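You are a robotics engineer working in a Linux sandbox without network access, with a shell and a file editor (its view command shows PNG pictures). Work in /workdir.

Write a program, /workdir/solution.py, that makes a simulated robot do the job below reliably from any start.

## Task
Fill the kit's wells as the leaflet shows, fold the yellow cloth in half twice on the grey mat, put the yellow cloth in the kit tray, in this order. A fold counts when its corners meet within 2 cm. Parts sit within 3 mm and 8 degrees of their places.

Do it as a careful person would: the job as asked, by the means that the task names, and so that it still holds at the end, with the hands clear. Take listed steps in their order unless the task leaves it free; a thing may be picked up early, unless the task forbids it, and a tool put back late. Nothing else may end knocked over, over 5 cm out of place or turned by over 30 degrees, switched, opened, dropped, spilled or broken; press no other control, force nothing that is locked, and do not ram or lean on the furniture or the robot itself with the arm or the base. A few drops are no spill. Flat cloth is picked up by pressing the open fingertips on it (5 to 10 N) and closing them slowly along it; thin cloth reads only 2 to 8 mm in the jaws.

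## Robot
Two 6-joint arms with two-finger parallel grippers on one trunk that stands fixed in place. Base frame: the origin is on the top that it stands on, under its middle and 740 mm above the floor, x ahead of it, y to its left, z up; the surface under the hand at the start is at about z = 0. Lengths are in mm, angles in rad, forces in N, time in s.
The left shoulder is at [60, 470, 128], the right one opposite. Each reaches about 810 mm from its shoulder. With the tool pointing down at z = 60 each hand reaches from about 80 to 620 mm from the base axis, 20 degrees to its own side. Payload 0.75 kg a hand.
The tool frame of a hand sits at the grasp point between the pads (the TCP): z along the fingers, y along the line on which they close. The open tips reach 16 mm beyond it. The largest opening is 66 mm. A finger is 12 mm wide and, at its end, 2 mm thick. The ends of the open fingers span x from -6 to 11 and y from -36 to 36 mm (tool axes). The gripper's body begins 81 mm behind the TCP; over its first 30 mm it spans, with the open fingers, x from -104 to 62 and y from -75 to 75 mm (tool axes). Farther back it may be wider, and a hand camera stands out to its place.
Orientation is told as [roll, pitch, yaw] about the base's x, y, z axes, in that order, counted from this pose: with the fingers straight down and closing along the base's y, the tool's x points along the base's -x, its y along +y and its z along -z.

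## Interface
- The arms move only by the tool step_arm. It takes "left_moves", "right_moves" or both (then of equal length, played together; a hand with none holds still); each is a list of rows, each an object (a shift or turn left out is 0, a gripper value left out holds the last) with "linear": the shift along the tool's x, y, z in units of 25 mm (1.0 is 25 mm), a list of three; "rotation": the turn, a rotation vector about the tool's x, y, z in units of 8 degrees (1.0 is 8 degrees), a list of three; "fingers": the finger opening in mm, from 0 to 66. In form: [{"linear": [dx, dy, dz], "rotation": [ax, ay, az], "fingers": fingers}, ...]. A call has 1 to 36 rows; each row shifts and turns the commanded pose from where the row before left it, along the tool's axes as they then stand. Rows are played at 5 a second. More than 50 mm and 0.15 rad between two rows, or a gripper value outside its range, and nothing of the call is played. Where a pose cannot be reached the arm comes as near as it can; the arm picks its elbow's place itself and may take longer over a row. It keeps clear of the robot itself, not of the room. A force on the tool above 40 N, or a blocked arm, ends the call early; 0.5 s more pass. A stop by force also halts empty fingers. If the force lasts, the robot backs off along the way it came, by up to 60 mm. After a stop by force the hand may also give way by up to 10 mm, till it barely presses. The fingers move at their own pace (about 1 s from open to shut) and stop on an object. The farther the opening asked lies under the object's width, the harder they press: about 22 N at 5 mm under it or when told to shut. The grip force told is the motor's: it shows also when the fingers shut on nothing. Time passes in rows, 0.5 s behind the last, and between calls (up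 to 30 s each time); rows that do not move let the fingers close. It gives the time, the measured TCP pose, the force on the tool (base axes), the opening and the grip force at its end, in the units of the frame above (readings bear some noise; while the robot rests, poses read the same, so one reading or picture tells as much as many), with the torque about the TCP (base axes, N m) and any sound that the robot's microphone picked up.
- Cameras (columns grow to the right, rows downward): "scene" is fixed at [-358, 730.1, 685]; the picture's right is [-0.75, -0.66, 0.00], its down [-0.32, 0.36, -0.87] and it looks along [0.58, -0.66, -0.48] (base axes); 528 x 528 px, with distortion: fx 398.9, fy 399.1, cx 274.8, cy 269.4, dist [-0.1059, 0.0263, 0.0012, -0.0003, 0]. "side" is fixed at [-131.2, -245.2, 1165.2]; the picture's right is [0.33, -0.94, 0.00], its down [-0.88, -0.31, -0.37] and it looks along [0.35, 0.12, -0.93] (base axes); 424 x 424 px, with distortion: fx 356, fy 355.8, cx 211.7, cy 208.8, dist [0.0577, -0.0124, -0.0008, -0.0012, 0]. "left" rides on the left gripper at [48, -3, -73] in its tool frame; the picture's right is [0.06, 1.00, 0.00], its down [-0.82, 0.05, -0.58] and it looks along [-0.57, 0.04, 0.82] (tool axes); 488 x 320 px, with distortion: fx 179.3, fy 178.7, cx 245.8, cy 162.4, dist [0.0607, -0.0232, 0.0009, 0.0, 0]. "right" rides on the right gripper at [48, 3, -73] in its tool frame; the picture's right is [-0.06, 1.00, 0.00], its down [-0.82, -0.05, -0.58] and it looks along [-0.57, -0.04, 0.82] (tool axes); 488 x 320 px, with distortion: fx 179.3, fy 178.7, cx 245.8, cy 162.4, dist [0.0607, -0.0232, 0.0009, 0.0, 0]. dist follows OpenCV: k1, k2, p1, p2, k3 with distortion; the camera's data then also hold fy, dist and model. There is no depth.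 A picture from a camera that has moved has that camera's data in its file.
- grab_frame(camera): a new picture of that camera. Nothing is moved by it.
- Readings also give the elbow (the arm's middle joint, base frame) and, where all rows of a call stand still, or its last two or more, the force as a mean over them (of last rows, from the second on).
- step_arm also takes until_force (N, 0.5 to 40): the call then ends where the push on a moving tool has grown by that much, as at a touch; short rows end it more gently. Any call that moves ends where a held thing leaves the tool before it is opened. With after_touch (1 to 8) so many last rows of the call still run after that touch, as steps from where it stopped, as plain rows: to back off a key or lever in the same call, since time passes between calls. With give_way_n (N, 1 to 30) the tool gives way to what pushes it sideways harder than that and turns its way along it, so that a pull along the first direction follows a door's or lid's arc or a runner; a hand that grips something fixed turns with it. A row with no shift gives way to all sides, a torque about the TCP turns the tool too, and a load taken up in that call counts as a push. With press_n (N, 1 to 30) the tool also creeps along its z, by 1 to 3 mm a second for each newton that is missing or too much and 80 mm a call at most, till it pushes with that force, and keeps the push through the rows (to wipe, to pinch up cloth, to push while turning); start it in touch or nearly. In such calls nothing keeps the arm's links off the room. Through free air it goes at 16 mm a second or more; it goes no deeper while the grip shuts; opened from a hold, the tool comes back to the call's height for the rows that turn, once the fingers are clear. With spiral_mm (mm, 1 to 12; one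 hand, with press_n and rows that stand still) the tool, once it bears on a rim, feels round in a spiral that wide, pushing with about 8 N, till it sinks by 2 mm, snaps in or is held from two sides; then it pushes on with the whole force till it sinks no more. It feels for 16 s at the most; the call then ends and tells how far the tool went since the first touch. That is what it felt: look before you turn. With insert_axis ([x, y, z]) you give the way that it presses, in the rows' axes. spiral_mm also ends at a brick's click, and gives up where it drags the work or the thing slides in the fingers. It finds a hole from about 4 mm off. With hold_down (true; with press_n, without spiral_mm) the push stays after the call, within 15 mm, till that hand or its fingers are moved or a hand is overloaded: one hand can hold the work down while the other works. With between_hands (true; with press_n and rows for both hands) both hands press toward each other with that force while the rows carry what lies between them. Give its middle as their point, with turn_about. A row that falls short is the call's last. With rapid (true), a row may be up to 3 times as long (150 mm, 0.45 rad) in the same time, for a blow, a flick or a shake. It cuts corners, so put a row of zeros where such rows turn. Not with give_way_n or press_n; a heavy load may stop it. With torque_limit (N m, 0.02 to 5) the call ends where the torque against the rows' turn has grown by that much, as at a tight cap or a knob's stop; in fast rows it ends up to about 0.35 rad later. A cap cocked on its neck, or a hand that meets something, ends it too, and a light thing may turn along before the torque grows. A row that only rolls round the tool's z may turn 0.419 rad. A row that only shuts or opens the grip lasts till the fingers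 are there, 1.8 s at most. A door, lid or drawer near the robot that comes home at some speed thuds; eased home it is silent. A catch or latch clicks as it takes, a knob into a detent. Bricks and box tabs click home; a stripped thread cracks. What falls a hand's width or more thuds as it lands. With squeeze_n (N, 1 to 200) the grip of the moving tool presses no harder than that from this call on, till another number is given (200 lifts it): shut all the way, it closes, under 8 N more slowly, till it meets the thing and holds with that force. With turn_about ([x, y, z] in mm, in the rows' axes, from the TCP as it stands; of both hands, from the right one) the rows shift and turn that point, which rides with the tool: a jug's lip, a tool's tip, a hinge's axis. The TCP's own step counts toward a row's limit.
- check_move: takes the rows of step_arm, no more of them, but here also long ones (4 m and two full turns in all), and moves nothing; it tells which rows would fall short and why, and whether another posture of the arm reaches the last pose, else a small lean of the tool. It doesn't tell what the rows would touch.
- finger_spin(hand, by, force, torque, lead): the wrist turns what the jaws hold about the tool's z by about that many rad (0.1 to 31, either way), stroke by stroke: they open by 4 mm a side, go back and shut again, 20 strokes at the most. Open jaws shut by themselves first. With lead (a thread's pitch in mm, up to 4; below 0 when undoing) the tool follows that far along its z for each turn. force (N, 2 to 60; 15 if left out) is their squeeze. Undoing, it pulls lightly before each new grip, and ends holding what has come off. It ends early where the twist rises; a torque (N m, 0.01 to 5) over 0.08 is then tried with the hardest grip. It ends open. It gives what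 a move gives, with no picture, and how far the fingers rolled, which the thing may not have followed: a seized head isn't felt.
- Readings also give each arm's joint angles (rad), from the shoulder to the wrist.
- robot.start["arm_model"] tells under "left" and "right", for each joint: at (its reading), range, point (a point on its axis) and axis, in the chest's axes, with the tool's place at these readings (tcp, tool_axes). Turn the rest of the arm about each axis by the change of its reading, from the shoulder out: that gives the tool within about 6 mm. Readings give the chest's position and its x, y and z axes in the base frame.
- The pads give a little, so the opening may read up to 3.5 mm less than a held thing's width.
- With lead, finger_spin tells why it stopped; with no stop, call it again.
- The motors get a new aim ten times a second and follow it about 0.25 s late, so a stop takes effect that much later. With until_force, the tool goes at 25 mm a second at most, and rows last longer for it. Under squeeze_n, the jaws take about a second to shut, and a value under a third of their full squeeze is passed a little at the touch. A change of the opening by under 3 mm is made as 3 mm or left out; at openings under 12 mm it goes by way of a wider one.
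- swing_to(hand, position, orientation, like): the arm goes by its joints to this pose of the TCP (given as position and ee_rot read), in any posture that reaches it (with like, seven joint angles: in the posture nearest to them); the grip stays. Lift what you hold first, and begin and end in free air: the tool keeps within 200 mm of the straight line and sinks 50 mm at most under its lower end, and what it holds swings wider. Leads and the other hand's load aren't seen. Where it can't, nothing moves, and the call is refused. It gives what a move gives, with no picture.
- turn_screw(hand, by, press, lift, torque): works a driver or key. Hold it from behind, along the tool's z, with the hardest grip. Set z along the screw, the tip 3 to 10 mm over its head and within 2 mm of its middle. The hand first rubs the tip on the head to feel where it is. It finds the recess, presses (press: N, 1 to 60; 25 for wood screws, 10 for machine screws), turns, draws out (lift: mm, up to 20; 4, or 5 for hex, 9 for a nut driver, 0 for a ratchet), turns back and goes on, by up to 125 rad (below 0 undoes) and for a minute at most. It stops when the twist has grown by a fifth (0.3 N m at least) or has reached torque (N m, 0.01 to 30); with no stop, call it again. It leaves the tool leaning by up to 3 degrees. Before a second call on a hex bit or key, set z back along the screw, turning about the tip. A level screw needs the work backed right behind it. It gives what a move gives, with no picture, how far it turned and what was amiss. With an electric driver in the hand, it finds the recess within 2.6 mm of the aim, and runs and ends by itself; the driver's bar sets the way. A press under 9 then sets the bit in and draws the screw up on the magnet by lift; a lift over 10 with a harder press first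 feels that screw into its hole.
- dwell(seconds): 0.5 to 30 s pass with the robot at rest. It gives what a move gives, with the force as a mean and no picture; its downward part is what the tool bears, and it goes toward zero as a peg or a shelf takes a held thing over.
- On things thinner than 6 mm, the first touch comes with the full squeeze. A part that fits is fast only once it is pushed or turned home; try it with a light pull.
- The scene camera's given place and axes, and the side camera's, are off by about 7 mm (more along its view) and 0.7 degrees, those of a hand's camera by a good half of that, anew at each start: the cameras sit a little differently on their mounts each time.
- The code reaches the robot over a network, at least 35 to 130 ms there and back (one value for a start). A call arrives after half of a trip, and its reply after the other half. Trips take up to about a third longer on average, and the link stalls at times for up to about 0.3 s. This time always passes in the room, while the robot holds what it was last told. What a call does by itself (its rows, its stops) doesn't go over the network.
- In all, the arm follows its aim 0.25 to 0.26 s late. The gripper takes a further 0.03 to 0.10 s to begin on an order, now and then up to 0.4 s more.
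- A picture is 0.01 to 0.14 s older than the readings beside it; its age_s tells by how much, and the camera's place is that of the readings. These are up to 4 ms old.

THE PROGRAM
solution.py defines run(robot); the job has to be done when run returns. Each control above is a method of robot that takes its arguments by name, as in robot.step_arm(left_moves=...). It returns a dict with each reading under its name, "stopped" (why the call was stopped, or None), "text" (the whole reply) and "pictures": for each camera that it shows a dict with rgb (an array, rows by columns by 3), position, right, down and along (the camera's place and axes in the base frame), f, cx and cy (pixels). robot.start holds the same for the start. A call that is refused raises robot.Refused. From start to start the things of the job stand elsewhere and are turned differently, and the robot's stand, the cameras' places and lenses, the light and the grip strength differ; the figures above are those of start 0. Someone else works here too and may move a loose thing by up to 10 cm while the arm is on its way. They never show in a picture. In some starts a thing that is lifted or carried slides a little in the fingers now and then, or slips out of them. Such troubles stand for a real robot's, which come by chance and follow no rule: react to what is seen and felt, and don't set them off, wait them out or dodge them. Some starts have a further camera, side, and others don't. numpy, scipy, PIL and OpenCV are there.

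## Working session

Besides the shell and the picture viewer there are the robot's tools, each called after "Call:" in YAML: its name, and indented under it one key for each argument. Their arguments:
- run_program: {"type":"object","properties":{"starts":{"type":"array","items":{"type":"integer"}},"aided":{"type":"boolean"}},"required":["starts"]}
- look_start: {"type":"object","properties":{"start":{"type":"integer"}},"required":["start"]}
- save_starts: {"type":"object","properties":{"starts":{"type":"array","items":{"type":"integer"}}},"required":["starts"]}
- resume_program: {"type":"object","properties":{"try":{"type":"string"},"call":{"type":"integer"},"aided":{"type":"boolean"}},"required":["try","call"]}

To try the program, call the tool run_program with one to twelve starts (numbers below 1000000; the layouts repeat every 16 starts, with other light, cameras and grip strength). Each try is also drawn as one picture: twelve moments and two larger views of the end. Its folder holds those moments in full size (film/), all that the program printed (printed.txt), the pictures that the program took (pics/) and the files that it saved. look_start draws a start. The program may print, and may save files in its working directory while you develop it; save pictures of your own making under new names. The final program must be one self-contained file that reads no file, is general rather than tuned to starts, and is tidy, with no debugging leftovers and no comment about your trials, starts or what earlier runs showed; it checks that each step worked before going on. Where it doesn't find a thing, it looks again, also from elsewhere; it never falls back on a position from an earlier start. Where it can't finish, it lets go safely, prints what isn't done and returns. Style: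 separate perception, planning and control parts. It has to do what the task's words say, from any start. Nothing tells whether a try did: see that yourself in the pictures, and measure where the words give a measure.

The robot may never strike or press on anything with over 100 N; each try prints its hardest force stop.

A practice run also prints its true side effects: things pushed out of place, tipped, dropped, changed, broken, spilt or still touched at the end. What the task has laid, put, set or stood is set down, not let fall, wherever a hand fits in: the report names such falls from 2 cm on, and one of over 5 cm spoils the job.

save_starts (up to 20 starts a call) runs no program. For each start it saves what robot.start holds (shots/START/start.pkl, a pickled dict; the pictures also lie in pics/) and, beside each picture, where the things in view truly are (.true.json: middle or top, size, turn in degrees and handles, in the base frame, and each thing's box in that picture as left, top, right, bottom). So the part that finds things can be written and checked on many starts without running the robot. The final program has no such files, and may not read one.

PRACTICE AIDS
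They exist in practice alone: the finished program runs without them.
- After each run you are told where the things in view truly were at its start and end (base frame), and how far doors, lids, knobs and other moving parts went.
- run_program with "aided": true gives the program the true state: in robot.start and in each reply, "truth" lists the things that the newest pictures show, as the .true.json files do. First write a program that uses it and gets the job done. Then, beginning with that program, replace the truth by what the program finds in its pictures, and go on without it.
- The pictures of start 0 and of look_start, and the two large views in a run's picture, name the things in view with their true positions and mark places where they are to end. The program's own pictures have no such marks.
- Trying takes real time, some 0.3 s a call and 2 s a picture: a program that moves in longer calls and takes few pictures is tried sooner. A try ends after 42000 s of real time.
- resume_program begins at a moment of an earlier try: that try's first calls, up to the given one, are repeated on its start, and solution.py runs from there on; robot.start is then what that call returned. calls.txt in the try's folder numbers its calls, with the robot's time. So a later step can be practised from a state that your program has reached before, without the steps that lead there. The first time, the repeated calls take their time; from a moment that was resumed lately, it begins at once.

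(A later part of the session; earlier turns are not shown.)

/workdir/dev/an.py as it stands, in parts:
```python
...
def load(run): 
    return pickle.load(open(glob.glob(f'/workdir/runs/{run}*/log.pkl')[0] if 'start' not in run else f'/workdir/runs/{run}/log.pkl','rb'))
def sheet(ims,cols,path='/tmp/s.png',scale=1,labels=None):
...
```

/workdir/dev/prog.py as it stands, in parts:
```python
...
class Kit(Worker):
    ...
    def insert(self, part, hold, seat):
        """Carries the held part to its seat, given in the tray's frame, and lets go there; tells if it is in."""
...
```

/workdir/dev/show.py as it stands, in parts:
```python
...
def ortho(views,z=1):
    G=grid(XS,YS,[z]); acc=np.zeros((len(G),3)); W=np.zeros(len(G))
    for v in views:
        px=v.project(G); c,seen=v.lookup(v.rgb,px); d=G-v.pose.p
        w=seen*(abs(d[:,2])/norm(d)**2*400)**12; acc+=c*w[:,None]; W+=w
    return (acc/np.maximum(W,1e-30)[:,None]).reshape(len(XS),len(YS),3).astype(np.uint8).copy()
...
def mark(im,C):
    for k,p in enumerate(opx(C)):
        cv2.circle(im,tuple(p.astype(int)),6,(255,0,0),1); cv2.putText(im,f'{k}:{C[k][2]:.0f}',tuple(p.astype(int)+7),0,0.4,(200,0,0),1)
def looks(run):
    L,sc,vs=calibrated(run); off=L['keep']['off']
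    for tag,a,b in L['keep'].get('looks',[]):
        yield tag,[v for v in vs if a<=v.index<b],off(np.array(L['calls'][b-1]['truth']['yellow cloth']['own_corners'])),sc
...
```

```bash
cd /workdir; cat src/45_find_cloth.py src/50_paths.py; cat dev/cl.py dev/harness.py solution.py
```

```text
# ======================================================================================
# Perception: the cloth
# ======================================================================================

@dataclass(eq=False)
class Corner:
    """A corner of the cloth's outline: its tip, the ways along its two edges, and how much it looks like one of the cloth's own."""
    tip: np.ndarray
    edges: np.ndarray
    merit: float = 1.0
    place: int = 0

    @property
    def inward(self):
        return unit(self.edges.sum(0))


class Outline:
    """The outline of the cloth within a square round a spot, each place as the views from most nearly above show it."""

    def __init__(self, views, scene, spot, half, cell, height=1.5):
        self.origin, count = at_height(spot, height) - [half, half, 0], int(2 * half / cell)
        axis = (np.arange(count) + 0.5) * cell - 0.5
        points = self.origin + np.stack(np.meshgrid(axis, axis, [0]), -1)[:, :, 0]
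        values, weights = [], []
        for view in views:
            pixels, sight = view.project(points).astype(np.float32), points - view.pose.p
            values.append(cv2.remap(view.yellowness, pixels, None, cv2.INTER_LINEAR))
            weights.append(view.lookup(view.hidden, pixels)[1] * (300 * sight[..., 2] / norm(sight) ** 2) ** 16)
        best = np.max(weights, 0)
        value = np.average(values, 0, np.array(weights) + 1e-30)
        value[(best == 0) | (abs(scene.leaflet.inverse()(points)) < LEAFLET_HALF + 9 * Z).all(-1)] = 0
        size = (int(count * cell),) * 2
        self.unseen = cv2.copyMakeBorder(cv2.resize(np.uint8(best == 0), size)[1:-1, 1:-1], 1, 1, 1, 1, cv2.BORDER_CONSTANT, value=1)
        sheen = (value > 0.18) & (abs(scene.mat.inverse()(points)) < MAT_HALF + [-8, -8, 99]).all(-1)
        value = np.maximum(value, 0.6 * cv2.erode(np.uint8(sheen), np.ones((3, 3)), iterations=int(4 / cell)))
        mask = np.uint8(cv2.resize(value.astype(np.float32), size, interpolation=cv2.INTER_CUBIC) > 0.45)
        contours = cv2.findContours(mask, cv2.RETR_EXTERNAL, cv2.CHAIN_APPROX_NONE)[0]
        contour = max(contours, key=cv2.contourArea, default=np.zeros((1, 1, 2), np.int32))
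        self.area = cv2.contourArea(contour)
        self.mask = cv2.drawContours(np.zeros_like(mask), [contour], 0, 1, -1)
        self.centre = self.origin * [1, 1, 0] + np.r_[np.argwhere(self.mask).mean(0)[::-1], 0]
        self.points = self.origin * [1, 1, 0] + self.evened(contour[::-1, 0])
        self.sure = self.at(cv2.dilate(self.unseen, np.ones((7, 7))), self.points) == 0

    @staticmethod
    def evened(contour):
        """Points 1 mm apart on a closed line of cells."""
        line = gaussian_filter1d(contour.astype(float), 1, axis=0, mode="wrap")
        line = np.r_[line, line[:1]]
        run = np.r_[0, np.cumsum(norm(np.diff(line, axis=0)))]
        steps = np.arange(0, max(run[-1], 1))
        return np.c_[np.interp(steps, run, line[:, 0]), np.interp(steps, run, line[:, 1]), 0 * steps]

    def at(self, image, points):
        cells = np.clip(np.rint(points - self.origin).astype(int), 0, len(image) - 1)
        return image[cells[..., 1], cells[..., 0]]

    def along(self, place, steps):
        return self.points[(place + np.asarray(steps)) % len(self.points)]

    def corners(self):
        """The outline's outward corners, anticlockwise; the first edge of each leads on, the second back."""
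        places = np.arange(len(self.points))
        ahead, behind = (unit(self.along(places, step) - self.points) for step in (12, -12))
        opening = np.arctan2(np.cross(ahead, behind)[:, 2], (ahead * behind).sum(1)) % (2 * np.pi)
        sharpest = (opening == minimum_filter1d(opening, 31, mode="wrap")) & (opening < 150 * DEG)
        return [self.corner(place) for place in np.flatnonzero(sharpest & minimum_filter1d(self.sure, 31, mode="wrap"))]

    def corner(self, place):
        arms = np.array([self.along(place, sign * np.arange(4, 27)) for sign in (1, -1)])
        middles, edges = arms.mean(1), unit(arms[:, 12:].mean(1) - arms[:, :11].mean(1))
        angle = np.arctan2(np.cross(*edges)[2], edges[0] @ edges[1]) % (2 * np.pi)
        crooked = abs(np.cross(arms - middles[:, None], edges[:, None])[..., 2]).mean()
        blunt = abs(np.cross(self.points[place] - middles, edges)[:, 2]).mean()
        merit = np.exp(-((angle - 88 * DEG) / (30 * DEG)) ** 2 - (crooked / 0.8) ** 2 - (blunt / 3.5) ** 2)
        corner = Corner(self.points[place], edges, merit, place)
        corner.facts = np.array([angle / DEG, crooked, blunt])
        return corner

    def corner_near(self, point, reach):
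        return min((corner for corner in self.corners() if norm(corner.tip - point) < reach),
                   key=lambda corner: norm(corner.tip - point) - reach * corner.merit, default=None)

    def four_corners(self):
        """The corners that lie farthest out toward those of the least rectangle round the outline, anticlockwise."""
        turn = cv2.minAreaRect(self.points[:, :2].astype(np.float32))[2] * DEG
        return [self.corner((self.points @ way).argmax()) for way in heading(turn + (np.arange(4) + 0.5) * np.pi / 2)]

    def sides(self):
        """The distances between the four corners, and how far the outline strays from the lines between them."""
        tips = np.array([corner.tip for corner in self.four_corners()])
        lines = np.roll(tips, -1, 0) - tips
        beyond = np.cross(self.points[:, None] - tips, unit(lines))[..., 2].max(1)
        return norm(lines), abs(beyond).max()

    def follow_edge(self, views, before, guess):
        """The frame of an edge of the cloth that lay at before, and has since been drawn to about guess."""
        places = np.flatnonzero(before.inverse()(self.points)[:, 0] < 65)[::5]
        points, along = before.inverse()(self.points[places]), unit(self.along(places, 4) - self.along(places, -4))
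        level = Pose(guess.p, guess.R * [1, np.linalg.det(guess.R), 1])
        turn = before.R @ guess.R.T @ level.R
        edge = Edge(level.inverse()(guess(points + Z)), along @ turn, np.cross(along, Z) @ turn)
        shifts = grid(np.arange(-36, 37, 4), np.arange(-24, 25, 4), np.arange(-12, 13, 3) * DEG)
        template = [("yellow", edge.points - 4 * edge.outward), ("not yellow", edge.points + 4 * edge.outward)]
        start = shifts[(likeness_on_table(views, template, shifts + [*level.p[:2], level.yaw]) - norm(shifts / [12, 6, 0.05])).argmax()]
        pose, agreeing = track(views, lambda view, camera, reach: sight(view, camera, edge, view.yellowness, reach, 0.2),
                               lambda x: on_table(level)(start + x), [6, 4, 0.03], (6, 3))
        LOG("follow", start, agreeing, len(places))
        return pose * level.inverse() * guess if agreeing > 12 else guess


# ======================================================================================
# Planning: paths
# ======================================================================================

def between(arm, start, end):
    """A function that gives the poses on the straight way from start (0) to end (1), and the turn on it.

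    The tool spins about its own axis the way round that the wrist allows.
    """
    swing = np.cross(start.R[:, 2], end.R[:, 2])
    swing = unit(swing) * np.arctan2(norm(swing), start.R[:, 2] @ end.R[:, 2])
    spin = rotation_vector((rotation(swing) @ start.R).T @ end.R)[2]
    first, last = arm.joints(start), arm.joints(end)
    allowed = (last[5] - first[5]) - (last[0] - first[0])
    spin += 2 * np.pi * np.round((allowed - spin) / (2 * np.pi))

    def pose(share):
        return Pose(start.p + share * (end.p - start.p), rotation(share * swing) @ start.R @ rotation(share * spin * Z))
    return pose, np.hypot(norm(swing), spin)


def nearest_on_path(poses, point):
    """The pose on the lines through these poses that lies nearest to a point."""
    options = []
    for start, end in zip(poses, poses[1:]):
        line = end.p - start.p
        share = np.clip((point - start.p) @ line / max(line @ line, 1e-9), 0, 1)
        options.append(Pose(start.p + share * line, start.R @ rotation(share * rotation_vector(start.R.T @ end.R))))
    return min(options, key=lambda pose: norm(pose.p - point))


def joint_paths(arms, routes, speed):
    """Joint angles for each row of routes that are passed together, leg by leg, easing in and out."""
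    count = max(len(route) for route in routes.values())
    routes = {name: route + route[-1:] * (count - len(route)) for name, route in routes.items()}
    legs, rows = [], []
    for index in range(count - 1):
        ways = {name: between(arms[name], *route[index:index + 2]) for name, route in routes.items()}
        length = max(norm(route[index + 1].p - route[index].p) for route in routes.values())
        legs.append({name: way[0] for name, way in ways.items()})
        rows.append(max(length / min(speed / 5, 42), max(way[1] for way in ways.values()) / 0.12, 1e-6))
    ends = np.r_[0, np.cumsum(rows)]
    pace = np.ones(int(np.ceil(ends[-1])) + (ends[-1] > 1))
    pace[[0, -1]] = 0.5
    paths = {name: [] for name in routes}
    for time in np.cumsum(pace) / pace.sum() * ends[-1]:
        index = min(np.searchsorted(ends, time) - 1, count - 2)
        for name, path in paths.items():
            path.append(arms[name].joints(legs[index][name]((time - ends[index]) / rows[index])))
    return paths


# ======================================================================================
# Planning: keeping clear of things
# ======================================================================================

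# The robot's own mast and arm feet: x, y, radius and height.
ROBOT_FOOTPRINTS = [(0, 0, 51, 42), (0, 0, 45, 120), (-18, 0, 38, 600), (60, 470, 108, 18), (60, -470, 108, 18),
                    (60, 470, 80, 200), (60, -470, 80, 200)]


def round_things(scene, points, margin, without):
    """Upright cylinders, as x, y, radius and height, that make up the robot and the parts within a margin of the points."""
    discs = list(ROBOT_FOOTPRINTS)
    for part, pose in scene.parts.items():
        if part not in without:
            lean = norm(pose.R[:2, 2])
            for z in np.linspace(part.height, 0, 9):
                radius = max(part.radius_at(z - 8 * (z > 8)), 5)
                discs.append((*pose(z * Z)[:2], radius, pose(z * Z)[2] + lean * radius))
    discs = np.array(discs, float)
    outside = np.maximum(points.min(0)[:2] - discs[:, :2], discs[:, :2] - points.max(0)[:2]).max(1)
    return discs[(outside < discs[:, 2] + margin) & (points[:, 2].min() < discs[:, 3] + margin)]


def needed_lift(scene, points, margin, without=()):
    """How far each set of points has to rise to keep a margin from all on the table."""
    flat = points.reshape(-1, 3)
    top = np.full(len(flat), -float(margin))
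    if scene.tray not in without:
        on_tray = (abs(scene.tray.inverse()(flat)[:, :2]) < TRAY_RIM[:2] + margin).all(1)
        top[on_tray] = TRAY_RIM[2]
    x, y, _ = abs(scene.leaflet.inverse()(flat)).T - (margin + 4)
    top = np.maximum(top, np.where((y < LEAFLET_HALF[1]) & (x < LEAFLET_HALF[0]), LEAFLET_HEIGHT * (1 - np.maximum(x, 0) / LEAFLET_HALF[0]), -margin))
    for x, y, radius, height in round_things(scene, flat, margin, without):
        near = (flat[:, 0] - x) ** 2 + (flat[:, 1] - y) ** 2 < (radius + margin) ** 2
        top[near] = np.maximum(top[near], height)
    return np.maximum(top + margin - flat[:, 2], 0).reshape(points.shape[:-1]).max(-1)


def room_for(scene, points, without=(), most=16.0):
    """The margin, from 0 to most, that each set of points keeps from all on the table; 0 too if it dips into the table."""
    flat = points.reshape(-1, 3)
    z = flat[:, 2]
    room = np.where(z < 0, 0, most)
    if scene.tray not in without:
        x, y, _ = local = scene.tray.inverse()(flat).T
        in_bay = np.min([TRAY_INSIDE[0] + x, FOAM_FRONT - x, TRAY_INSIDE[1] - abs(y)], 0) * (z > TRAY_FLOOR)
        room = np.minimum(room, np.maximum((abs(local.T) - TRAY_RIM).max(1), in_bay))
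    x, y, _ = abs(scene.leaflet.inverse()(flat)).T - 4
    slope = LEAFLET_HEIGHT / LEAFLET_HALF[0]
    room = np.minimum(room, np.max([y - LEAFLET_HALF[1], z - LEAFLET_HEIGHT, (z - LEAFLET_HEIGHT + slope * x) / np.hypot(1, slope)], 0))
    for x, y, radius, height in round_things(scene, flat, most, without):
        room = np.minimum(room, np.maximum(np.hypot(flat[:, 0] - x, flat[:, 1] - y) - radius, z - height))
    return np.maximum(room, 0).reshape(points.shape[:-1]).min(-1)


def room_beside(other, points, most=16.0):
    """The same for the margin from the points on the other arm."""
    distances = cKDTree(other).query(points, distance_upper_bound=most + 15)[0]
    return np.clip(distances.min(-1) - 14, 0, most)


def route_over(arm, scene, start, end, body, margin, without=(), via=None):
    """Poses from above start to above end, as low as the points of body, in the tool frame, can pass."""
    way, turn = between(arm, start, end)
    shares = np.linspace(0, 1, 3 + int(max(norm(end.p - start.p), 100 * turn) / 15))
    bend = np.zeros(3) if via is None else via
    poses = [way(share).shifted(np.sin(np.pi * share) * bend) for share in shares]
    lifts = needed_lift(scene, np.array([pose(body) for pose in poses]), margin, without)
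    heights = np.array([pose.p[2] for pose in poses]) + lifts
    apart = np.maximum(abs(np.arange(len(poses))[:, None] - np.arange(len(poses))) - 2, 0)
    heights = (heights - 18 * apart).max(1)
    return [Pose(at_height(pose.p, z), pose.R) for pose, z in zip(poses, heights)]


def lowest_route(arm, scene, start, end, body, margin, without=()):
    """Of the straight route and some bent ones within reach, the one that stays lowest."""
    aside = unit(np.cross(end.p - start.p, Z))
    routes = [route_over(arm, scene, start, end, body, margin, without, bend * aside) for bend in (0, 25, -25, 50, -50, 85, -85)]

    def cost(route):
        points = np.array([pose.p for pose in route])
        beyond_reach = min(arm.margin(arm.joints(pose)) for pose in route) < 0
        return 1e3 * beyond_reach + points[:, 2].max() + points[:, 2].mean() + 0.1 * norm(np.diff(points, axis=0)).sum()
    return min(routes, key=cost)


def swing_rows(arm, postures):
    """Joint angles for each row of a swing that takes the joints evenly from each posture to the next."""
    rows = []
    for start, end in zip(postures, postures[1:]):
        poses = [arm.read_pose(q) for q in np.linspace(start, end, 13)]
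        steps = [first.inverse() * second for first, second in zip(poses, poses[1:])]
        count = 12 * max(max(norm(step.p) / 42, norm(rotation_vector(step.R)) / 0.12) for step in steps)
        rows += list(np.linspace(start, end, int(count) + 2)[1:])
    return rows


def free_swing(arm, scene, start, end, body, other):
    """The rows of a swing from one posture to another, by way of higher and drawn-back poses if room needs that."""
    def retreat(q, rise, back):
        pose = arm.true_pose(q)
        return arm.within_reach(arm.joints(pose.shifted(rise * Z + back * unit((arm.shoulder - pose.p) * [1, 1, 0]))))

    def room(rows):
        points = np.array([arm.surface(q, body) for q in rows])
        return np.min([room_for(scene, points), room_beside(other, points), points[..., 2].min(1) - 30], 0).min()

    enough, best = min(room([start, end]), 14) - 1, (-np.inf, None)
    for first, last in itertools.product([(0, 0), (70, 0), (70, 90), (160, 0), (160, 160)], repeat=2):
        rows = swing_rows(arm, [start] + [retreat(q, *way) for q, way in ((start, first), (end, last)) if any(way)] + [end])
        best = max(best, (room(rows), rows), key=lambda option: option[0])
        if best[0] >= enough:
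            break
    if best[0] < min(enough, 3):
        raise Unfinished("there is no clear way for a hand")
    return best[1]


# ======================================================================================
# Planning: grasps
# ======================================================================================

YAWS = np.arange(-180, 180, 15) * DEG


def open_gap(part):
    return min(2 * part.radius_at(part.grip_height) + 20, FULL_GAP)


def release_gap(part):
    return max(2 * part.radius_at(part.grip_height), 2 * part.radii[-1]) + 9


def merits(arm, scene, poses, gap, without):
    """How good each tool pose is, by its room and by the arm's ease there and above it; very low if impossible."""
    room = room_for(scene, np.array([pose(hand_points(gap)) for pose in poses]), without)
    joints = np.array([arm.joints(pose) for pose in poses])
    ease = np.array([min(arm.margin(q), arm.margin(arm.joints(pose.shifted(70 * Z)))) for q, pose in zip(joints, poses)])
    return room + 12 * np.minimum(ease, 0.35) - 1e3 * ((room < 2) | (ease < 0.03)), joints


def plan_transfer(arm, scene, part):
    """The best tool pose to grasp a standing part with, and the part's pose in its well that goes with it."""
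    standing, best = scene.parts[part], (-500, None, None)
    for pitch in np.array([0, -12, 12, -25, -38, -50]) * DEG:
        grasps = [tool_pose(standing(part.grip_height * Z), yaw, pitch) * Pose(-PAD) for yaw in YAWS]
        seats = [scene.tray * part.well * placed(0, 0, yaw) for yaw in YAWS]
        hold = tool_pose(part.grip_height * Z, 0, pitch) * Pose(-PAD)
        picking, from_joints = merits(arm, scene, grasps, open_gap(part), [part])
        placing, to_joints = merits(arm, scene, [seat * hold for seat in seats], release_gap(part), [part, scene.tray])
        merit = picking[:, None] + placing - 2 * abs(from_joints[:, 5:] - to_joints[:, 5]) - 10 * abs(pitch) - 0.5 * abs(to_joints[:, 5])
        pick, place = np.unravel_index(merit.argmax(), merit.shape)
        if merit[pick, place] > best[0]:
            best = merit[pick, place], grasps[pick], seats[place]
    if best[1] is None:
        raise Unfinished(f"the hand can't get at the {part.name}")
    return best[1:]


# Spots from which views take in all the table that the right hand works on.
SEARCH_SPOTS = np.array([(380, -380, 0), (320, -60, 0), (150, -220, 0), (260, 120, 0), (330, -540, 0), (520, -330, 0)], float)


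def lookouts(arm, spot):
    """Two tool poses from which the hand's camera sees a spot of the table from different sides."""
    outward, chosen = bearing(spot - arm.shoulder), []
    for turn in (-35 * DEG, 35 * DEG):
        options = [tool_pose(at_height(spot - back * heading(outward + turn * share), 215), outward + turn * share, pitch * DEG)
                   for back, pitch, share in ((30, 5, 1), (90, -10, 1), (160, -25, 0.6), (260, -35, 0.3))]
        chosen += [pose for pose in options if arm.margin(arm.joints(pose)) > 0.08 and norm((pose.p - arm.shoulder)[:2]) > 200][:1]
    return chosen
"""cloth experiment helpers"""
import os,re,pickle
from harness import *
from prog import *
START=int(re.search(r'start(\d+)',os.getcwd()).group(1)) if 'start' in os.getcwd() else 0
def ints(a): return np.round(a).astype(int).tolist()
def truth(r,d,tag=None):
    d.look('scene'); C=r.off(r.corners()); t=r.truth['yellow cloth']
    if tag: r.say(tag,ints(C),'sides',ints(norm(C-np.roll(C,1,0))),t['lies_open'],t['top_z'])
    return C
def hooks(r,d):
    r.keep.update(looks=[],snaps=[]); r.stage='heap'
    def which(c):
        dist=norm((r.off(r.corners())-c.tip)[:,:2]); return f'c{dist.argmin()}@{dist.min():.0f} m{c.merit:.2f}'
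    def looked(c,n):
        idx=[i for i,x in enumerate(r.calls) if x['name']=='grab_frame'][-n]; C=r.off(r.corners()); t=r.truth['yellow cloth']; s,st=c.outline.sides()
        r.keep['looks'].append((r.stage,idx,len(r.calls))); D=norm(C[:,None]-C)[np.triu_indices(4,1)]
        r.say('LOOK',r.stage,n,ints(C),ints(np.sort(D)),t['lies_open'],t['top_z'],'| seen',round(c.outline.area/900),ints(s),round(st))
    def snap(tag,frame=None,names=('left','right')):
        n0=len(r.calls)-2*(not names); [d.look(n) for n in names]; r.keep['snaps'].append((tag,n0,len(r.calls)))
        if frame: r.say(tag,ints(frame.inverse()(r.off(r.corners()))),[ints(frame.inverse()(h.pose(TIP))) for h in d.hands.values()],[h.gap for h in d.hands.values()])
    P.WHICH,P.LOOKED,P.SNAP=which,looked,snap
def parts_first(r):
    d=Driver(r); scene,views,miss=survey(d)
    tc=r.truth['kit tray']['centre']; r.off=scene.tray*placed(tc[0],tc[1],0).inverse()
    r.keep.update(arms=d.arms,scene=scene,off=r.off); say=P.LOG; P.LOG=lambda *a: r.say(*a) if a[0] in('again','SHORT') else None
    for part in PARTS: scene.parts[part]=search_part(views,part,scene) or Pose(r.off(at_height(r.truth[part.name]['centre'],0)))
    d.move({'left':PARKS['left']})
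    k=Kit(d,scene)
    try:
        for part in PARTS: k.fill(part)
    except Unfinished as e: r.say('PARTS FAILED',e); d.grip({'right':66}); k.load=np.zeros((0,3)); k.move(k.hand.goal.shifted(120*Z))
    k.travel(PARKS['right'],66); P.LOG=say; hooks(r,d)
    return d,scene,views
def resumed(r,run):
    L=pickle.load(open(f'/workdir/runs/{run}/log.pkl','rb')); k=L['keep']
    class R: start=L['calls'][0]['reply']
    d=Driver(R()); d.robot=r
    for n,h in d.hands.items(): h.arm=d.arms[n]=k['arms'][n]
    d.take(r.dwell(seconds=.5))
    for n in d.hands: d.synchronise(n)
    r.off=k['off']; r.keep.update(arms=d.arms,scene=k['scene'],off=r.off); r.calls[0]=L['calls'][0]; hooks(r,d)
    return d,k['scene'],[d.look('left')]
def apart(r):
    C=r.corners(); return np.sort(norm(C[:,None]-C)[np.triu_indices(4,1)])
def rest(r,c):
    r.stage='fold1'
    ks=c.edge_toward(X,-Y); far=np.mean([k.tip[0] for k in ks.values()])
    if not c.fold(X,-Y,138-(far-P_.gap+P_.overhang-P_.trail),'fold1'): return
    r.say('RESULT1',ints(apart(r)[:2]))
    if apart(r)[1]>42: return
    r.stage='fold2'
    if not c.fold(-Y,-X,60,'fold2'): return
    r.say('RESULT2',ints(apart(r)))
    if apart(r)[-1]>45: return
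    r.stage='stow'
    done=c.stow(c.edge_toward(-Y,-X))
    r.say('RESULT3',done,ints(apart(r)),ints(c.scene.tray.inverse()(r.off(r.corners()))))
    return done
class TimeUp(BaseException): pass
def trials(r,c,cap):
    look=c.look
    def capped(*a,**k):
        look(*a,**k)
        if r.time>cap and r.stage=='open': raise TimeUp
    c.look=capped
    try:
        c.look(c.outline.centre,130)
        for trial in range(4):
            r.stage='open'
            flat=c.flatten(); r.say('FLAT',flat)
            if flat and rest(r,c): break
            r.stage='open'; c.look(c.square.p,150)
    except TimeUp: r.say('time up')
import sys,pickle,time,traceback,shutil
sys.path.insert(0,'/workdir/dev')
import numpy as np
import prog as P
np.set_printoptions(precision=1,suppress=True,linewidth=200)
class Proxy:
    """records every call; keeps the truth; say() writes to log.txt"""
    def __init__(s,robot):
        s._r=robot; s.start=robot.start; s.Refused=robot.Refused; s.calls=[]; s.truth={}; s.t0=time.time(); s.time=0; s.f=open('log.txt','w'); s.keep={}; s.n=0
        s._note('start',{},robot.start); shutil.copy('/workdir/dev/prog.py','prog_used.py')
    def _note(s,name,kw,r):
        for t in r.get('truth',[]) or []:
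            if 'centre' in t and not(t['name']=='leaflet' and t['centre'][1]>500): s.truth[t['name']]=t
        s.time=r.get('time',s.time); s.last=r
        s.calls.append(dict(name=name,kw=kw,reply=dict(r),truth=dict(s.truth),time=s.time))
    def __getattr__(s,name):
        if name.startswith('_'): raise AttributeError(name)
        def call(**kw):
            r=getattr(s._r,name)(**kw); s.n+=1; s._note(name,kw,r)
            if r.get('stopped') and 'until_force' not in kw: s.say('STOP',r['stopped'][:150])
            return r
        return call
    def say(s,*a): print(f'[{s.n} {s.time:.0f}s]',*a,file=s.f,flush=True)
    def corners(s): return np.array(s.truth['yellow cloth']['own_corners'])
    def save(s): pickle.dump(dict(calls=s.calls,keep=s.keep),open('log.pkl','wb')); s.say('real',round(time.time()-s.t0))
def harnessed(body):
    def run(robot):
        r=Proxy(robot); P.LOG=r.say; P.ROBOT=r
        try: body(r)
        except BaseException: r.say(traceback.format_exc()); print(traceback.format_exc().splitlines()[-1][:80])
        finally: r.save()
    return run
import sys; sys.path.insert(0,'/workdir/dev')
from cl import *
def body(r):
    v=START%4
    if v==1: P_.keep=-1
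    if v==2: P_.away=20; P_.height=8
    if v==3: P_.lean=25*DEG; P_.bow=10
    r.say('variant',v)
    d,scene,views=parts_first(r); c=Cloth(d,scene,views); r.say('square',c.square.p,c.square.yaw/DEG)
    trials(r,c,700)
run=harnessed(body)
```

```bash
cd /workdir; cat dev/snaps.py dev/outl.py dev/show.py dev/pinches.py dev/zoom.py; cat runs/018_start32/log.txt | cut -c1-220 | head -70
```

```text
import sys; sys.path.insert(0,'/workdir/dev')
from an import *
# usage: snaps.py pattern cols RUN...
ims=[];lab=[]
for run in sys.argv[3:]:
    L=load(run)
    for tag,a,b in sorted(L['keep'].get('snaps',[])+L['keep'].get('looks',[]),key=lambda t:t[1]):
        if __import__('re').search(sys.argv[1],tag):
            for c in L['calls'][a:b]:
                if c['name']=='grab_frame' and c['kw']['camera'] in('left','right'):
                    ims.append(np.asarray(c['reply']['pictures'][c['kw']['camera']]['rgb'])[:260,50:440]); lab.append(f"{run[9:]} {tag} {c['kw']['camera'][0]}")
sheet(ims,int(sys.argv[2]),labels=lab)
import sys; sys.path.insert(0,'/workdir/dev')
from show import *
def draw(vs,C,sc,o=None):
    im=ortho(vs); o=o or Outline(vs,sc,np.array([220,170,0]),360,2)
    dots(im,opx(o.points[::3]),(0,0,255),r=.6); dots(im,opx(o.points[~o.sure]),(255,0,255),r=1); mark(im,C)
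    for c in o.corners():
        p=opx(c.tip)[0].astype(int); cv2.circle(im,tuple(p),2,(0,120,0),-1)
        if c.merit>.05: cv2.putText(im,f'{c.merit*100:.0f}',tuple(p+[-20,-4]),0,0.42,(0,70,0),1)
    return im,o
if __name__=='__main__':
    ims=[];lab=[]
    for run in sys.argv[3:]:
        for tag,vs,C,sc in looks(run):
            if __import__('re').search(sys.argv[1],tag):
                im,o=draw(vs,C,sc); ims.append(im); lab.append(f'{run[9:]} {tag} {o.area/900:.0f}%')
    sheet(ims,int(sys.argv[2]),labels=lab)
import sys; sys.path.insert(0,'/workdir/dev')
from an import *
XS=np.arange(520,-60,-1.5); YS=np.arange(460,-140,-1.5)
def ortho(views,z=1):
    G=grid(XS,YS,[z]); acc=np.zeros((len(G),3)); W=np.zeros(len(G))
    for v in views:
        px=v.project(G); c,seen=v.lookup(v.rgb,px); d=G-v.pose.p
        w=seen*(abs(d[:,2])/norm(d)**2*400)**12; acc+=c*w[:,None]; W+=w
    return (acc/np.maximum(W,1e-30)[:,None]).reshape(len(XS),len(YS),3).astype(np.uint8).copy()
def opx(p): p=np.atleast_2d(p); return np.c_[(YS[0]-p[:,1])/1.5,(XS[0]-p[:,0])/1.5]
def mark(im,C):
    for k,p in enumerate(opx(C)):
        cv2.circle(im,tuple(p.astype(int)),6,(255,0,0),1); cv2.putText(im,f'{k}:{C[k][2]:.0f}',tuple(p.astype(int)+7),0,0.4,(200,0,0),1)
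def looks(run):
    L,sc,vs=calibrated(run); off=L['keep']['off']
    for tag,a,b in L['keep'].get('looks',[]):
        yield tag,[v for v in vs if a<=v.index<b],off(np.array(L['calls'][b-1]['truth']['yellow cloth']['own_corners'])),sc
if __name__=='__main__':
    ims=[];lab=[]
    for run in sys.argv[3:]:
        for tag,vs,C,sc in looks(run):
            if tag in sys.argv[1].split(','):
                im=ortho(vs[-1:]+vs[-2:-1]+vs[:-2]); mark(im,C); ims.append(im); lab.append(run[9:]+' '+tag)
    sheet(ims,int(sys.argv[2]),labels=lab)
def why(arms,scene,st,tag='',every=False):
    sw=plan_sweeps(arms,scene,st); print(tag,{n:round(s.merit) for n,s in sw.items()})
    for n in sw:
        for i,(s,p) in enumerate(zip(st[n],sw[n].poses)):
            e=arms[n].margin(arms[n].joints(p)); r=room_for(scene,sw[n].surfaces[i]); b=room_beside(sw[OTHER[n]].surfaces[i],sw[n].surfaces[i][None])[0] if len(sw)>1 else 16
            if every or e<.05 or r<3 or (b<3 and min(x.merit for x in sw.values())<-500 and max(x.merit for x in sw.values())<-500):
                S=sw[n].surfaces[i]; w=S[room_for(scene,S[:,None]).argmin()]
                print('   ',n,i,s.point.astype(int),'lean',(-p.R[:2,2]*100).astype(int),'cam',(p.R[:2,0]*100).astype(int),'ease %.2f room %.0f beside %.0f'%(e,r,b),w.astype(int) if r<16 else '')
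    return sw
def edge_at(T,inside):
    T=np.array(T,float); held=edge_frame(T,np.array(inside,float)); x,y=held.R[:,0],held.R[:,1]
    E=[np.array([y,x]),np.array([x,-y])]
    if np.linalg.det(held.R)>0: E=[e[::-1] for e in E]
    held,pin=pinches_at({n:Corner(t,e) for n,t,e in zip(('right','left'),T,E)},np.array(inside,float))
    return held,{n:grip_of(x) for n,x in pin.items()},pin
import sys; sys.path.insert(0,'/workdir/dev')
from an import *
def tool(L,i,hand):
    r=L['calls'][i]['reply']; arm=L['keep']['arms'][hand]; e=r[hand+'_ee_rot']
    return arm.true_pose(arm.read_joints(tool_pose(r[hand+'_position'],e[2],e[1],e[0])))
def pinches(run):
    L,sc,vs=calibrated(run); calls=L['calls']; off=L['keep']['off']
    for i,c in enumerate(calls):
        for hand in ('left','right'):
            rows=c['kw'].get(hand+'_moves')
            if 'press_n' in c['kw'] and rows and 'fingers' not in rows[0]:
                j=i+1
                while j+1<len(calls) and 'press_n' in calls[j+1]['kw'] and 'fingers' in (calls[j+1]['kw'].get(hand+'_moves') or [{}])[0]: j+=1
                if j>=len(calls): continue
                a,b=tool(L,i,hand),tool(L,j,hand); gap=c['reply'][hand+'_finger_gap']; v=[v for v in vs if v.index<i and v.hand==hand][-1]
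                o=Outline([v],sc,a(TIP),80,1); F=[a(TIP+s*gap/2*Y) for s in (1,-1)]
                side=1 if sum(x.get('linear',[0,0,0])[1] for x in calls[i+1]['kw'][hand+'_moves'])>0 else -1
                def depth(p): return norm((o.points-p)[:,:2]).min()*(1 if o.at(o.mask,p) else -1)
                C=off(np.array(v.truth['yellow cloth']['own_corners'])); k=norm((C-a(TIP))[:,:2]).argmin()
                yield dict(run=run,i=i,j=j,hand=hand,a=a,b=b,side=side,gap0=gap,gap=calls[j]['reply'][hand+'_finger_gap'],view=v,o=o,C=C,k=k,L=L,
                    inner=depth(a(TIP+side*gap/2*Y)),outer=depth(a(TIP-side*gap/2*Y)),end=depth(b(TIP)),lean=np.degrees(np.arcsin(a.R[2,0])),roll=np.degrees(np.arcsin(side*a.R[2,1])),
                    z=a(TIP)[2],zb=b(TIP)[2],cd=norm((C[k]-a(TIP))[:2]),cz=C[k][2],f=calls[i]['reply'][hand+'_wrist_force'][2],f2=calls[j]['reply'][hand+'_wrist_force'][2])
if __name__=='__main__':
    R=[]
    for run in sorted(glob.glob(f'/workdir/runs/{sys.argv[1]}_start*')):
        for p in pinches(run.split('/')[-1]):
            v=p['view']; a=p['a']; G=np.stack(np.meshgrid(np.arange(-45,45,.6),np.arange(-45,45,.6)),-1); ex=unit(p['side']*a.R[:,1]*[1,1,0]); ey=np.cross(ex,Z)
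            W=at_height(a(TIP),1.5)+G[...,:1]*ex+G[...,1:]*ey; im=cv2.remap(np.clip(v.rgb,0,255).astype(np.uint8),v.project(W).astype(np.float32),None,cv2.INTER_LINEAR)
            for q,col in ((a(TIP+p['gap0']/2*Y),(255,0,0)),(a(TIP-p['gap0']/2*Y),(255,0,0)),(p['b'](TIP),(0,0,255))):
                for t in (-5,0,5): d=q+t*unit(a.R[:,0]*[1,1,0])-a(TIP); cv2.circle(im,(int((d@ex+45)/.6),int((d@ey+45)/.6)),1,col,-1)
            p['im']=im
            R.append({k:x for k,x in p.items() if k not in('view','o','L')})
    pickle.dump(R,open(f'/tmp/pinches_{sys.argv[1]}.pkl','wb'))
import sys; sys.path.insert(0,'/workdir/dev')
from an import *
def crops(run,k,a=0,b=9999,R=55,size=300,maxd=330):
    L,sc,vs=calibrated(run); off=L['keep']['off']
    for v in vs:
        if a<=v.index<=b:
            c=off(np.array(v.truth['yellow cloth']['own_corners'][k],float)); dist=norm(c-v.pose.p); px=v.project(c)
            if dist<maxd and 0<px[0]<488 and 0<px[1]<320:
                h=R*179/dist; M=np.array([[size/2/h,0,size/2-px[0]*size/2/h],[0,size/2/h,size/2-px[1]*size/2/h]])
                im=cv2.warpAffine(np.clip(v.rgb,0,255).astype(np.uint8),M,(size,size),flags=cv2.INTER_CUBIC); cv2.circle(im,(size//2,size//2),3,(255,0,0),1)
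                yield im,f'{run[:3]} {v.index} c{k} z{c[2]:.0f} d{dist:.0f}'
if __name__=='__main__':
    r=list(crops(sys.argv[1],int(sys.argv[2]),*map(int,sys.argv[3:5]))); sheet([x[0] for x in r],5,labels=[x[1] for x in r])
[0 0s] variant 0
[27 25s] agreeing [369, 2251]
[126 168s] square [225. 165.   0.] 0.0
[134 175s] LOOK heap 4 [[61, 159, 2], [106, 85, 1], [103, -70, 18], [215, 159, 1]] [86, 132, 154, 156, 233, 255] 0.34 63.0 | seen 31 [151, 235, 149, 139] 59
[134 175s] options [np.float64(2.32), np.float64(1.83), np.float64(1.35), np.float64(1.03)] 2.32
[134 175s] DRAG left [213.7 156.7   0. ] [347.5 377.2   0. ] c3@2 m0.79
[136 185s] aim left [ 0.4 -0.7  0. ] 0.79 0.82 [94.9  0.2  1.1]
[140 191s] pinched [209.7 131.8   1.8] [0.9 4.4 7.9] 0.0
[140 191s] MISSED
[150 202s] LOOK open 4 [[61, 159, 2], [106, 85, 1], [104, -72, 13], [216, 159, 1]] [86, 133, 155, 157, 235, 257] 0.34 63.0 | seen 32 [156, 245, 168, 121] 60
[150 202s] options [np.float64(2.19), np.float64(1.95), np.float64(1.49), np.float64(1.31)] 2.19
[150 202s] spread -64 {'right': (array([103. , -79.9,   0. ]), 'c2@8 m0.47'), 'left': (array([216.2, 155.4,   0. ]), 'c3@3 m0.74')}
[154 218s] aim right [-0.9  8.1  0. ] 0.47 0.81 [81.5  0.1  1.3]
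[155 218s] aim left [-0.  -1.4  0. ] 0.74 0.76 [90.1  0.2  1.6]
[161 226s] pinched [108.3 -48.4   6. ] [ 0.9 -6.3  8.9] 2.0
[163 229s] pinched [209.6 136.1   4.6] [ 5.7 -5.1  7.8] 0.0
[163 229s] MISSED
[167 233s] spread pinch [[141, 62, 2], [66, 15, 1], [13, -122, 3], [-22, 136, 3]] [[-11, 112, 69], [-4, -105, 71]] [30.4, 30.4]
[176 247s] LOOK open 4 [[61, 160, 2], [107, 85, 1], [93, -62, 3], [240, 153, 3]] [87, 148, 150, 179, 224, 261] 0.34 62.0 | seen 31 [219, 99, 179, 171] 59
[176 247s] options [np.float64(2.52), np.float64(1.92), np.float64(1.72), np.float64(1.12)] 2.52
[176 247s] DRAG left [239.  149.6   0. ] [398.2 338.2   0. ] c3@3 m0.93
[178 257s] aim left [0.2 0.2 0. ] 0.93 0.95 [87.5  0.2  0.3]
[183 264s] pinched [229.7 128.8   1.7] [ 4.6 -2.2  9.7] 0.0
[183 264s] MISSED
[193 275s] LOOK open 4 [[61, 163, 2], [107, 85, 1], [93, -62, 3], [226, 142, 9]] [90, 133, 148, 167, 227, 244] 0.34 61.0 | seen 31 [158, 228, 165, 112] 56
[193 275s] options [np.float64(2.04), np.float64(1.52), np.float64(1.4), np.float64(1.14)] 2.04
[193 275s] spread -49 {'right': (array([ 93.1, -61.9,   0. ]), 'c2@0 m0.58'), 'left': (array([ 86.1, 176.9,   0. ]), 'c0@29 m0.70')}
[197 291s] aim right [0. 0. 0.] 0.58 0.58 [85.   0.2  2.4]
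[198 291s] aim left [10.  -0.7  0. ] 0.7 0.51 [83.5  0.2  2.7]
[204 299s] pinched [ 96.1 -38.    2.5] [-2.5 -7.2  6.7] 2.2
[206 302s] pinched [ 86.9 151.9   6.1] [-2.2  7.2  7.3] 4.8
[208 302s] spread pinch [[-4, 134, 6], [12, 28, 1], [10, -113, 12], [132, 86, 9]] [[-9, 95, 6], [3, -95, 3]] [4.8, 2.0]
[211 310s] stretch 292 False [-2.2 -2.1  4.4] [1.  8.5 3. ]
[213 310s] spread hang 1 [[-156, 129, 330], [-207, -6, 144], [-140, -166, 336], [-100, 44, 156]] [[-149, 146, 346], [-143, -145, 342]] [1.6, 1.8]
[227 332s] LOOK open 4 [[341, 291, 26], [149, 159, 3], [360, -10, 12], [202, 205, 6]] [70, 164, 234, 267, 270, 302] 0.48 36.0 | seen 43 [200, 81, 255, 332] 28
[227 332s] options [np.float64(2.12), np.float64(1.97), np.float64(0.37), np.float64(0.3)] 2.12
[227 332s] spread -47 {'right': (array([363. ,  -5.6,   0. ]), 'c2@5 m0.21'), 'left': (array([151.4, 158.7,   0. ]), 'c1@2 m0.93')}
[231 346s] aim right [ 1.7 -2.9  0. ] 0.21 0.11 [51.   0.5  1.7]
[232 346s] aim left [-0.7 -2.6  0. ] 0.93 0.9 [90.   0.1  1. ]
[237 353s] pinched [171.3 153.3   1.8] [-2.2 -7.5  7.7] 1.8
[239 357s] pinched [352.2  28.    1.2] [ -7.6 -11.3   7.7] 2.8
[241 357s] spread pinch [[222, 79, 36], [13, 131, 18], [12, -129, 13], [67, 120, 7]] [[11, 117, 2], [21, -103, 1]] [1.8, 2.8]
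[244 363s] stretch 230 True [-0.6 -1.2 -2.6] [-2.2 -6.6 -7. ]
[246 363s] spread hang 1 [[-126, 108, 67], [-146, 133, 354], [-146, -140, 334], [-135, -107, 118]] [[-146, 116, 344], [-147, -114, 337]] [1.6, 2.8]
[260 384s] LOOK open 4 [[120, 288, 1], [386, 282, 1], [353, -4, 10], [118, 31, 1]] [238, 257, 266, 287, 367, 374] 0.91 18.0 | seen 87 [260, 258, 278, 276] 21
[260 384s] options [np.float64(2.73), np.float64(2.27), np.float64(1.81), np.float64(1.72)] 2.27
[260 384s] spread -45 {'right': (array([352.8,   3.2,   0. ]), 'c2@7 m0.25'), 'left': (array([383.3, 280.3,   0. ]), 'c1@3 m0.86')}
[264 396s] aim right [0. 0. 0.] 0.25 0.25 [55.   0.2  1.1]
[265 396s] aim left [ 1.6 -0.1  0. ] 0.86 0.86 [91.4  0.2  0.8]
[270 404s] pinched [370.2 263.9   1.7] [ 7.3 -2.7  7.5] 0.0
[272 407s] pinched [354.1  38.1   2.8] [4.8 4.  7.1] 0.0
[272 407s] MISSED
[276 411s] spread pinch [[261, 119, 1], [-2, 140, 1], [-18, -150, 6], [237, -140, 1]] [[3, 120, 68], [-4, -108, 67]] [30.2, 30.4]
[285 421s] LOOK open 4 [[124, 290, 1], [387, 281, 1], [369, -10, 6], [117, 30, 1]] [255, 260, 263, 291, 368, 388] 0.93 19.0 | seen 89 [262, 275, 287, 272] 20
[285 421s] FLAT False
[293 429s] LOOK open 4 [[124, 290, 1], [387, 281, 1], [369, -10, 6], [117, 30, 1]] [255, 260, 263, 291, 368, 388] 0.93 19.0 | seen 89 [261, 275, 287, 273] 20
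[293 429s] options [np.float64(2.6), np.float64(2.31), np.float64(1.85), np.float64(1.76)] 2.31
[293 429s] spread -45 {'right': (array([368. ,  -7.9,   0. ]), 'c2@2 m0.30'), 'left': (array([384.7, 278.5,   0. ]), 'c1@3 m0.77')}
[297 444s] aim right [ 1.3 -0.2  0. ] 0.3 0.23 [58.1  0.2  2.3]
[298 444s] aim left [ 1.7 -0.2  0. ] 0.77 0.84 [88.9  0.2  1.3]
[303 451s] pinched [366.1  23.7   3.5] [6.  4.5 7.9] 1.8
[305 455s] pinched [368.7 262.6   1.7] [ 4.2 -1.1  6.5] 0.0
[305 455s] MISSED
[309 459s] spread pinch [[262, 142, 1], [-10, 139, 1], [9, -143, 3], [255, -121, 1]] [[6, 123, 68], [1, -114, 66]] [29.8, 30.2]
[318 471s] LOOK open 4 [[125, 293, 1], [396, 274, 1], [360, -8, 3], [116, 30, 1]] [247, 263, 272, 283, 371, 382] 0.93 20.0 | seen 89 [261, 267, 278, 277] 22
[318 471s] options [np.float64(2.7), np.float64(2.24), np.float64(1.87), np.float64(1.75)] 2.24
[318 471s] spread -45 {'right': (array([358.4,  -4.6,   0. ]), 'c2@4 m0.27'), 'left': (array([394.8, 271.7,   0. ]), 'c1@2 m0.80')}
[322 486s] aim right [ 0.6 -1.8  0. ] 0.27 0.09 [47.1  0.2  2.4]
[323 486s] aim left [ 1.  -1.5  0. ] 0.8 0.86 [95.7  0.1  1. ]
[328 494s] pinched [359.5  29.9   1.5] [5.9 5.  6.7] 2.4
```

```bash
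cd /workdir; python3 dev/snaps.py "spread (hang|land)" 4 018_start32 && python3 -c "
from PIL import Image; print(Image.open('/tmp/s.png').size)"; cat dev/an.py | head -50
```

```text
(1560, 780)
import sys,pickle,glob
sys.path.insert(0,'/workdir/dev')
import numpy as np, cv2
from prog import *
import prog as P
np.set_printoptions(precision=1,suppress=True,linewidth=200)
def load(run): 
    return pickle.load(open(glob.glob(f'/workdir/runs/{run}*/log.pkl')[0] if 'start' not in run else f'/workdir/runs/{run}/log.pkl','rb'))
def sheet(ims,cols,path='/tmp/s.png',scale=1,labels=None):
    ims=[np.clip(i,0,255).astype(np.uint8) for i in ims]
    ims=[np.dstack([i]*3) if i.ndim==2 else i for i in ims]
    if scale!=1: ims=[cv2.resize(i,None,fx=scale,fy=scale,interpolation=cv2.INTER_CUBIC if scale>1 else cv2.INTER_AREA) for i in ims]
    h=max(i.shape[0] for i in ims); w=max(i.shape[1] for i in ims); rows=-(-len(ims)//cols)
    S=np.zeros((rows*h,cols*w,3),np.uint8)
    for k,i in enumerate(ims):
        i=i.copy()
        if labels: cv2.putText(i,str(labels[k]),(3,14),0,0.45,(255,0,255),1)
        S[k//cols*h:k//cols*h+i.shape[0],k%cols*w:k%cols*w+i.shape[1]]=i
    cv2.imwrite(path,S[...,::-1])
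def dots(im,px,col=(255,0,0),s=1,r=1):
    for p in np.reshape(px,(-1,2)):
        if abs(p).max()<5000: cv2.circle(im,tuple(int(round(v*16)) for v in ((p+.5)*s-.5)),int(r*16),col,-1,cv2.LINE_AA,4)
def big(v,s): return cv2.resize(np.clip(v.rgb,0,255).astype(np.uint8),None,fx=s,fy=s,interpolation=cv2.INTER_CUBIC)
def grabs(L,cam=None):
    return [(i,c) for i,c in enumerate(L['calls']) if c['name']=='grab_frame' and (cam is None or c['kw']['camera']==cam)]
def rebuild(L,upto=None):
    """driver + hand views from a log"""
    class R: start=L['calls'][0]['reply']
    d=Driver(R()); views=[]; mounts={'left':[],'right':[]}
    for i,c in enumerate(L['calls'][:upto]):
        if c['name']=='grab_frame':
            cam=c['kw']['camera']; v=View(c['reply']['pictures'][cam]); v.index=i; v.truth=c['truth']
            if cam in d.hands:
                h=d.hands[cam]; v.hand=cam; v.gap=h.gap; mounts[cam].append(h.read.inverse()*v.read_pose); views.append(v)
        elif 'left_position' in c['reply']: d.take(c['reply'])
    for n,a in d.arms.items():
        if mounts[n]: a.mount=Pose(np.mean([m.p for m in mounts[n]],0),Rotation.from_matrix([m.R for m in mounts[n]]).mean().as_matrix())
    for v in views: a=d.arms[v.hand]; v.joints=a.read_joints(v.read_pose*a.mount.inverse())
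    return d,views
def calibrated(run):
    """log, scene, all hand views with calibrated poses"""
    L=load(run); d,views=rebuild(L); arms=L['keep']['arms']
    for v in views:
        a=arms[v.hand]; v.joints=a.read_joints(v.read_pose*a.mount.inverse()); v.pose=a.true_pose(v.joints)*a.true_mount(); v.hide_fingers(a.true_mount())
    return L,L['keep']['scene'],views
```

View /tmp/s.png

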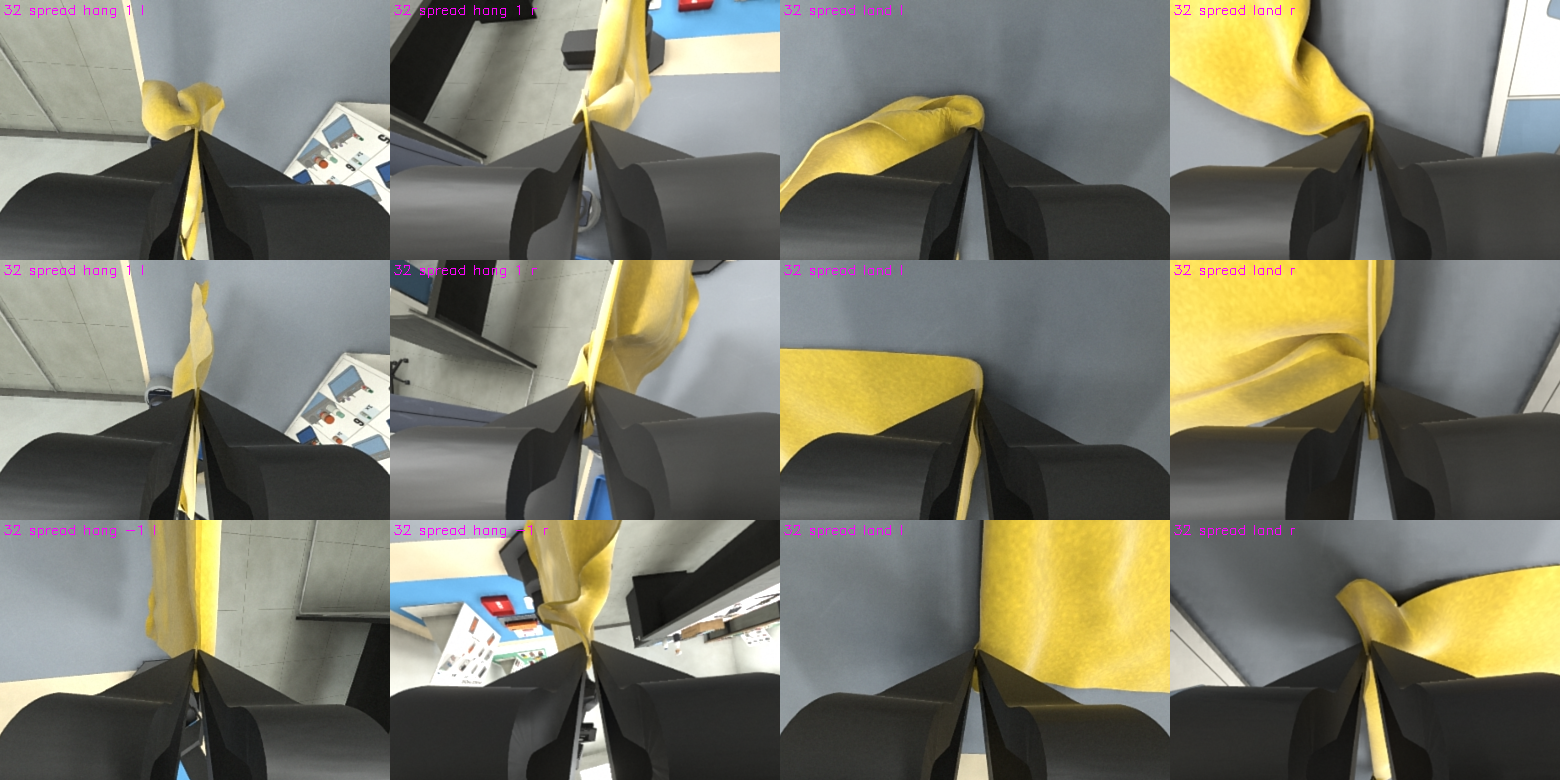

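```bash
cd /workdir; cat > /tmp/a.py <<'E'
import sys; sys.path.insert(0,'/workdir/dev')
from show import *
ims=[];lab=[]
for s in (32,35,38,39,42,34,36,41):
    run=f'018_start{s}'; L=load(run); n=0; last=0
    for (tag,a,b),(t,vs,C,sc) in zip(L['keep']['looks'],looks(run)):
        lo=L['calls'][b-1]['truth']['yellow cloth']['lies_open']
        if lo>0.8 and abs(lo-last)>0.015 and n<2:
            im=ortho(vs); mark(im,C); ims.append(im[40:340,30:350]); lab.append(f'{s} {b} {lo}'); n+=1
        last=lo
sheet(ims[:12],4,labels=lab,scale=1.25)
E
python3 /tmp/a.py
```

```text
(no output)
```

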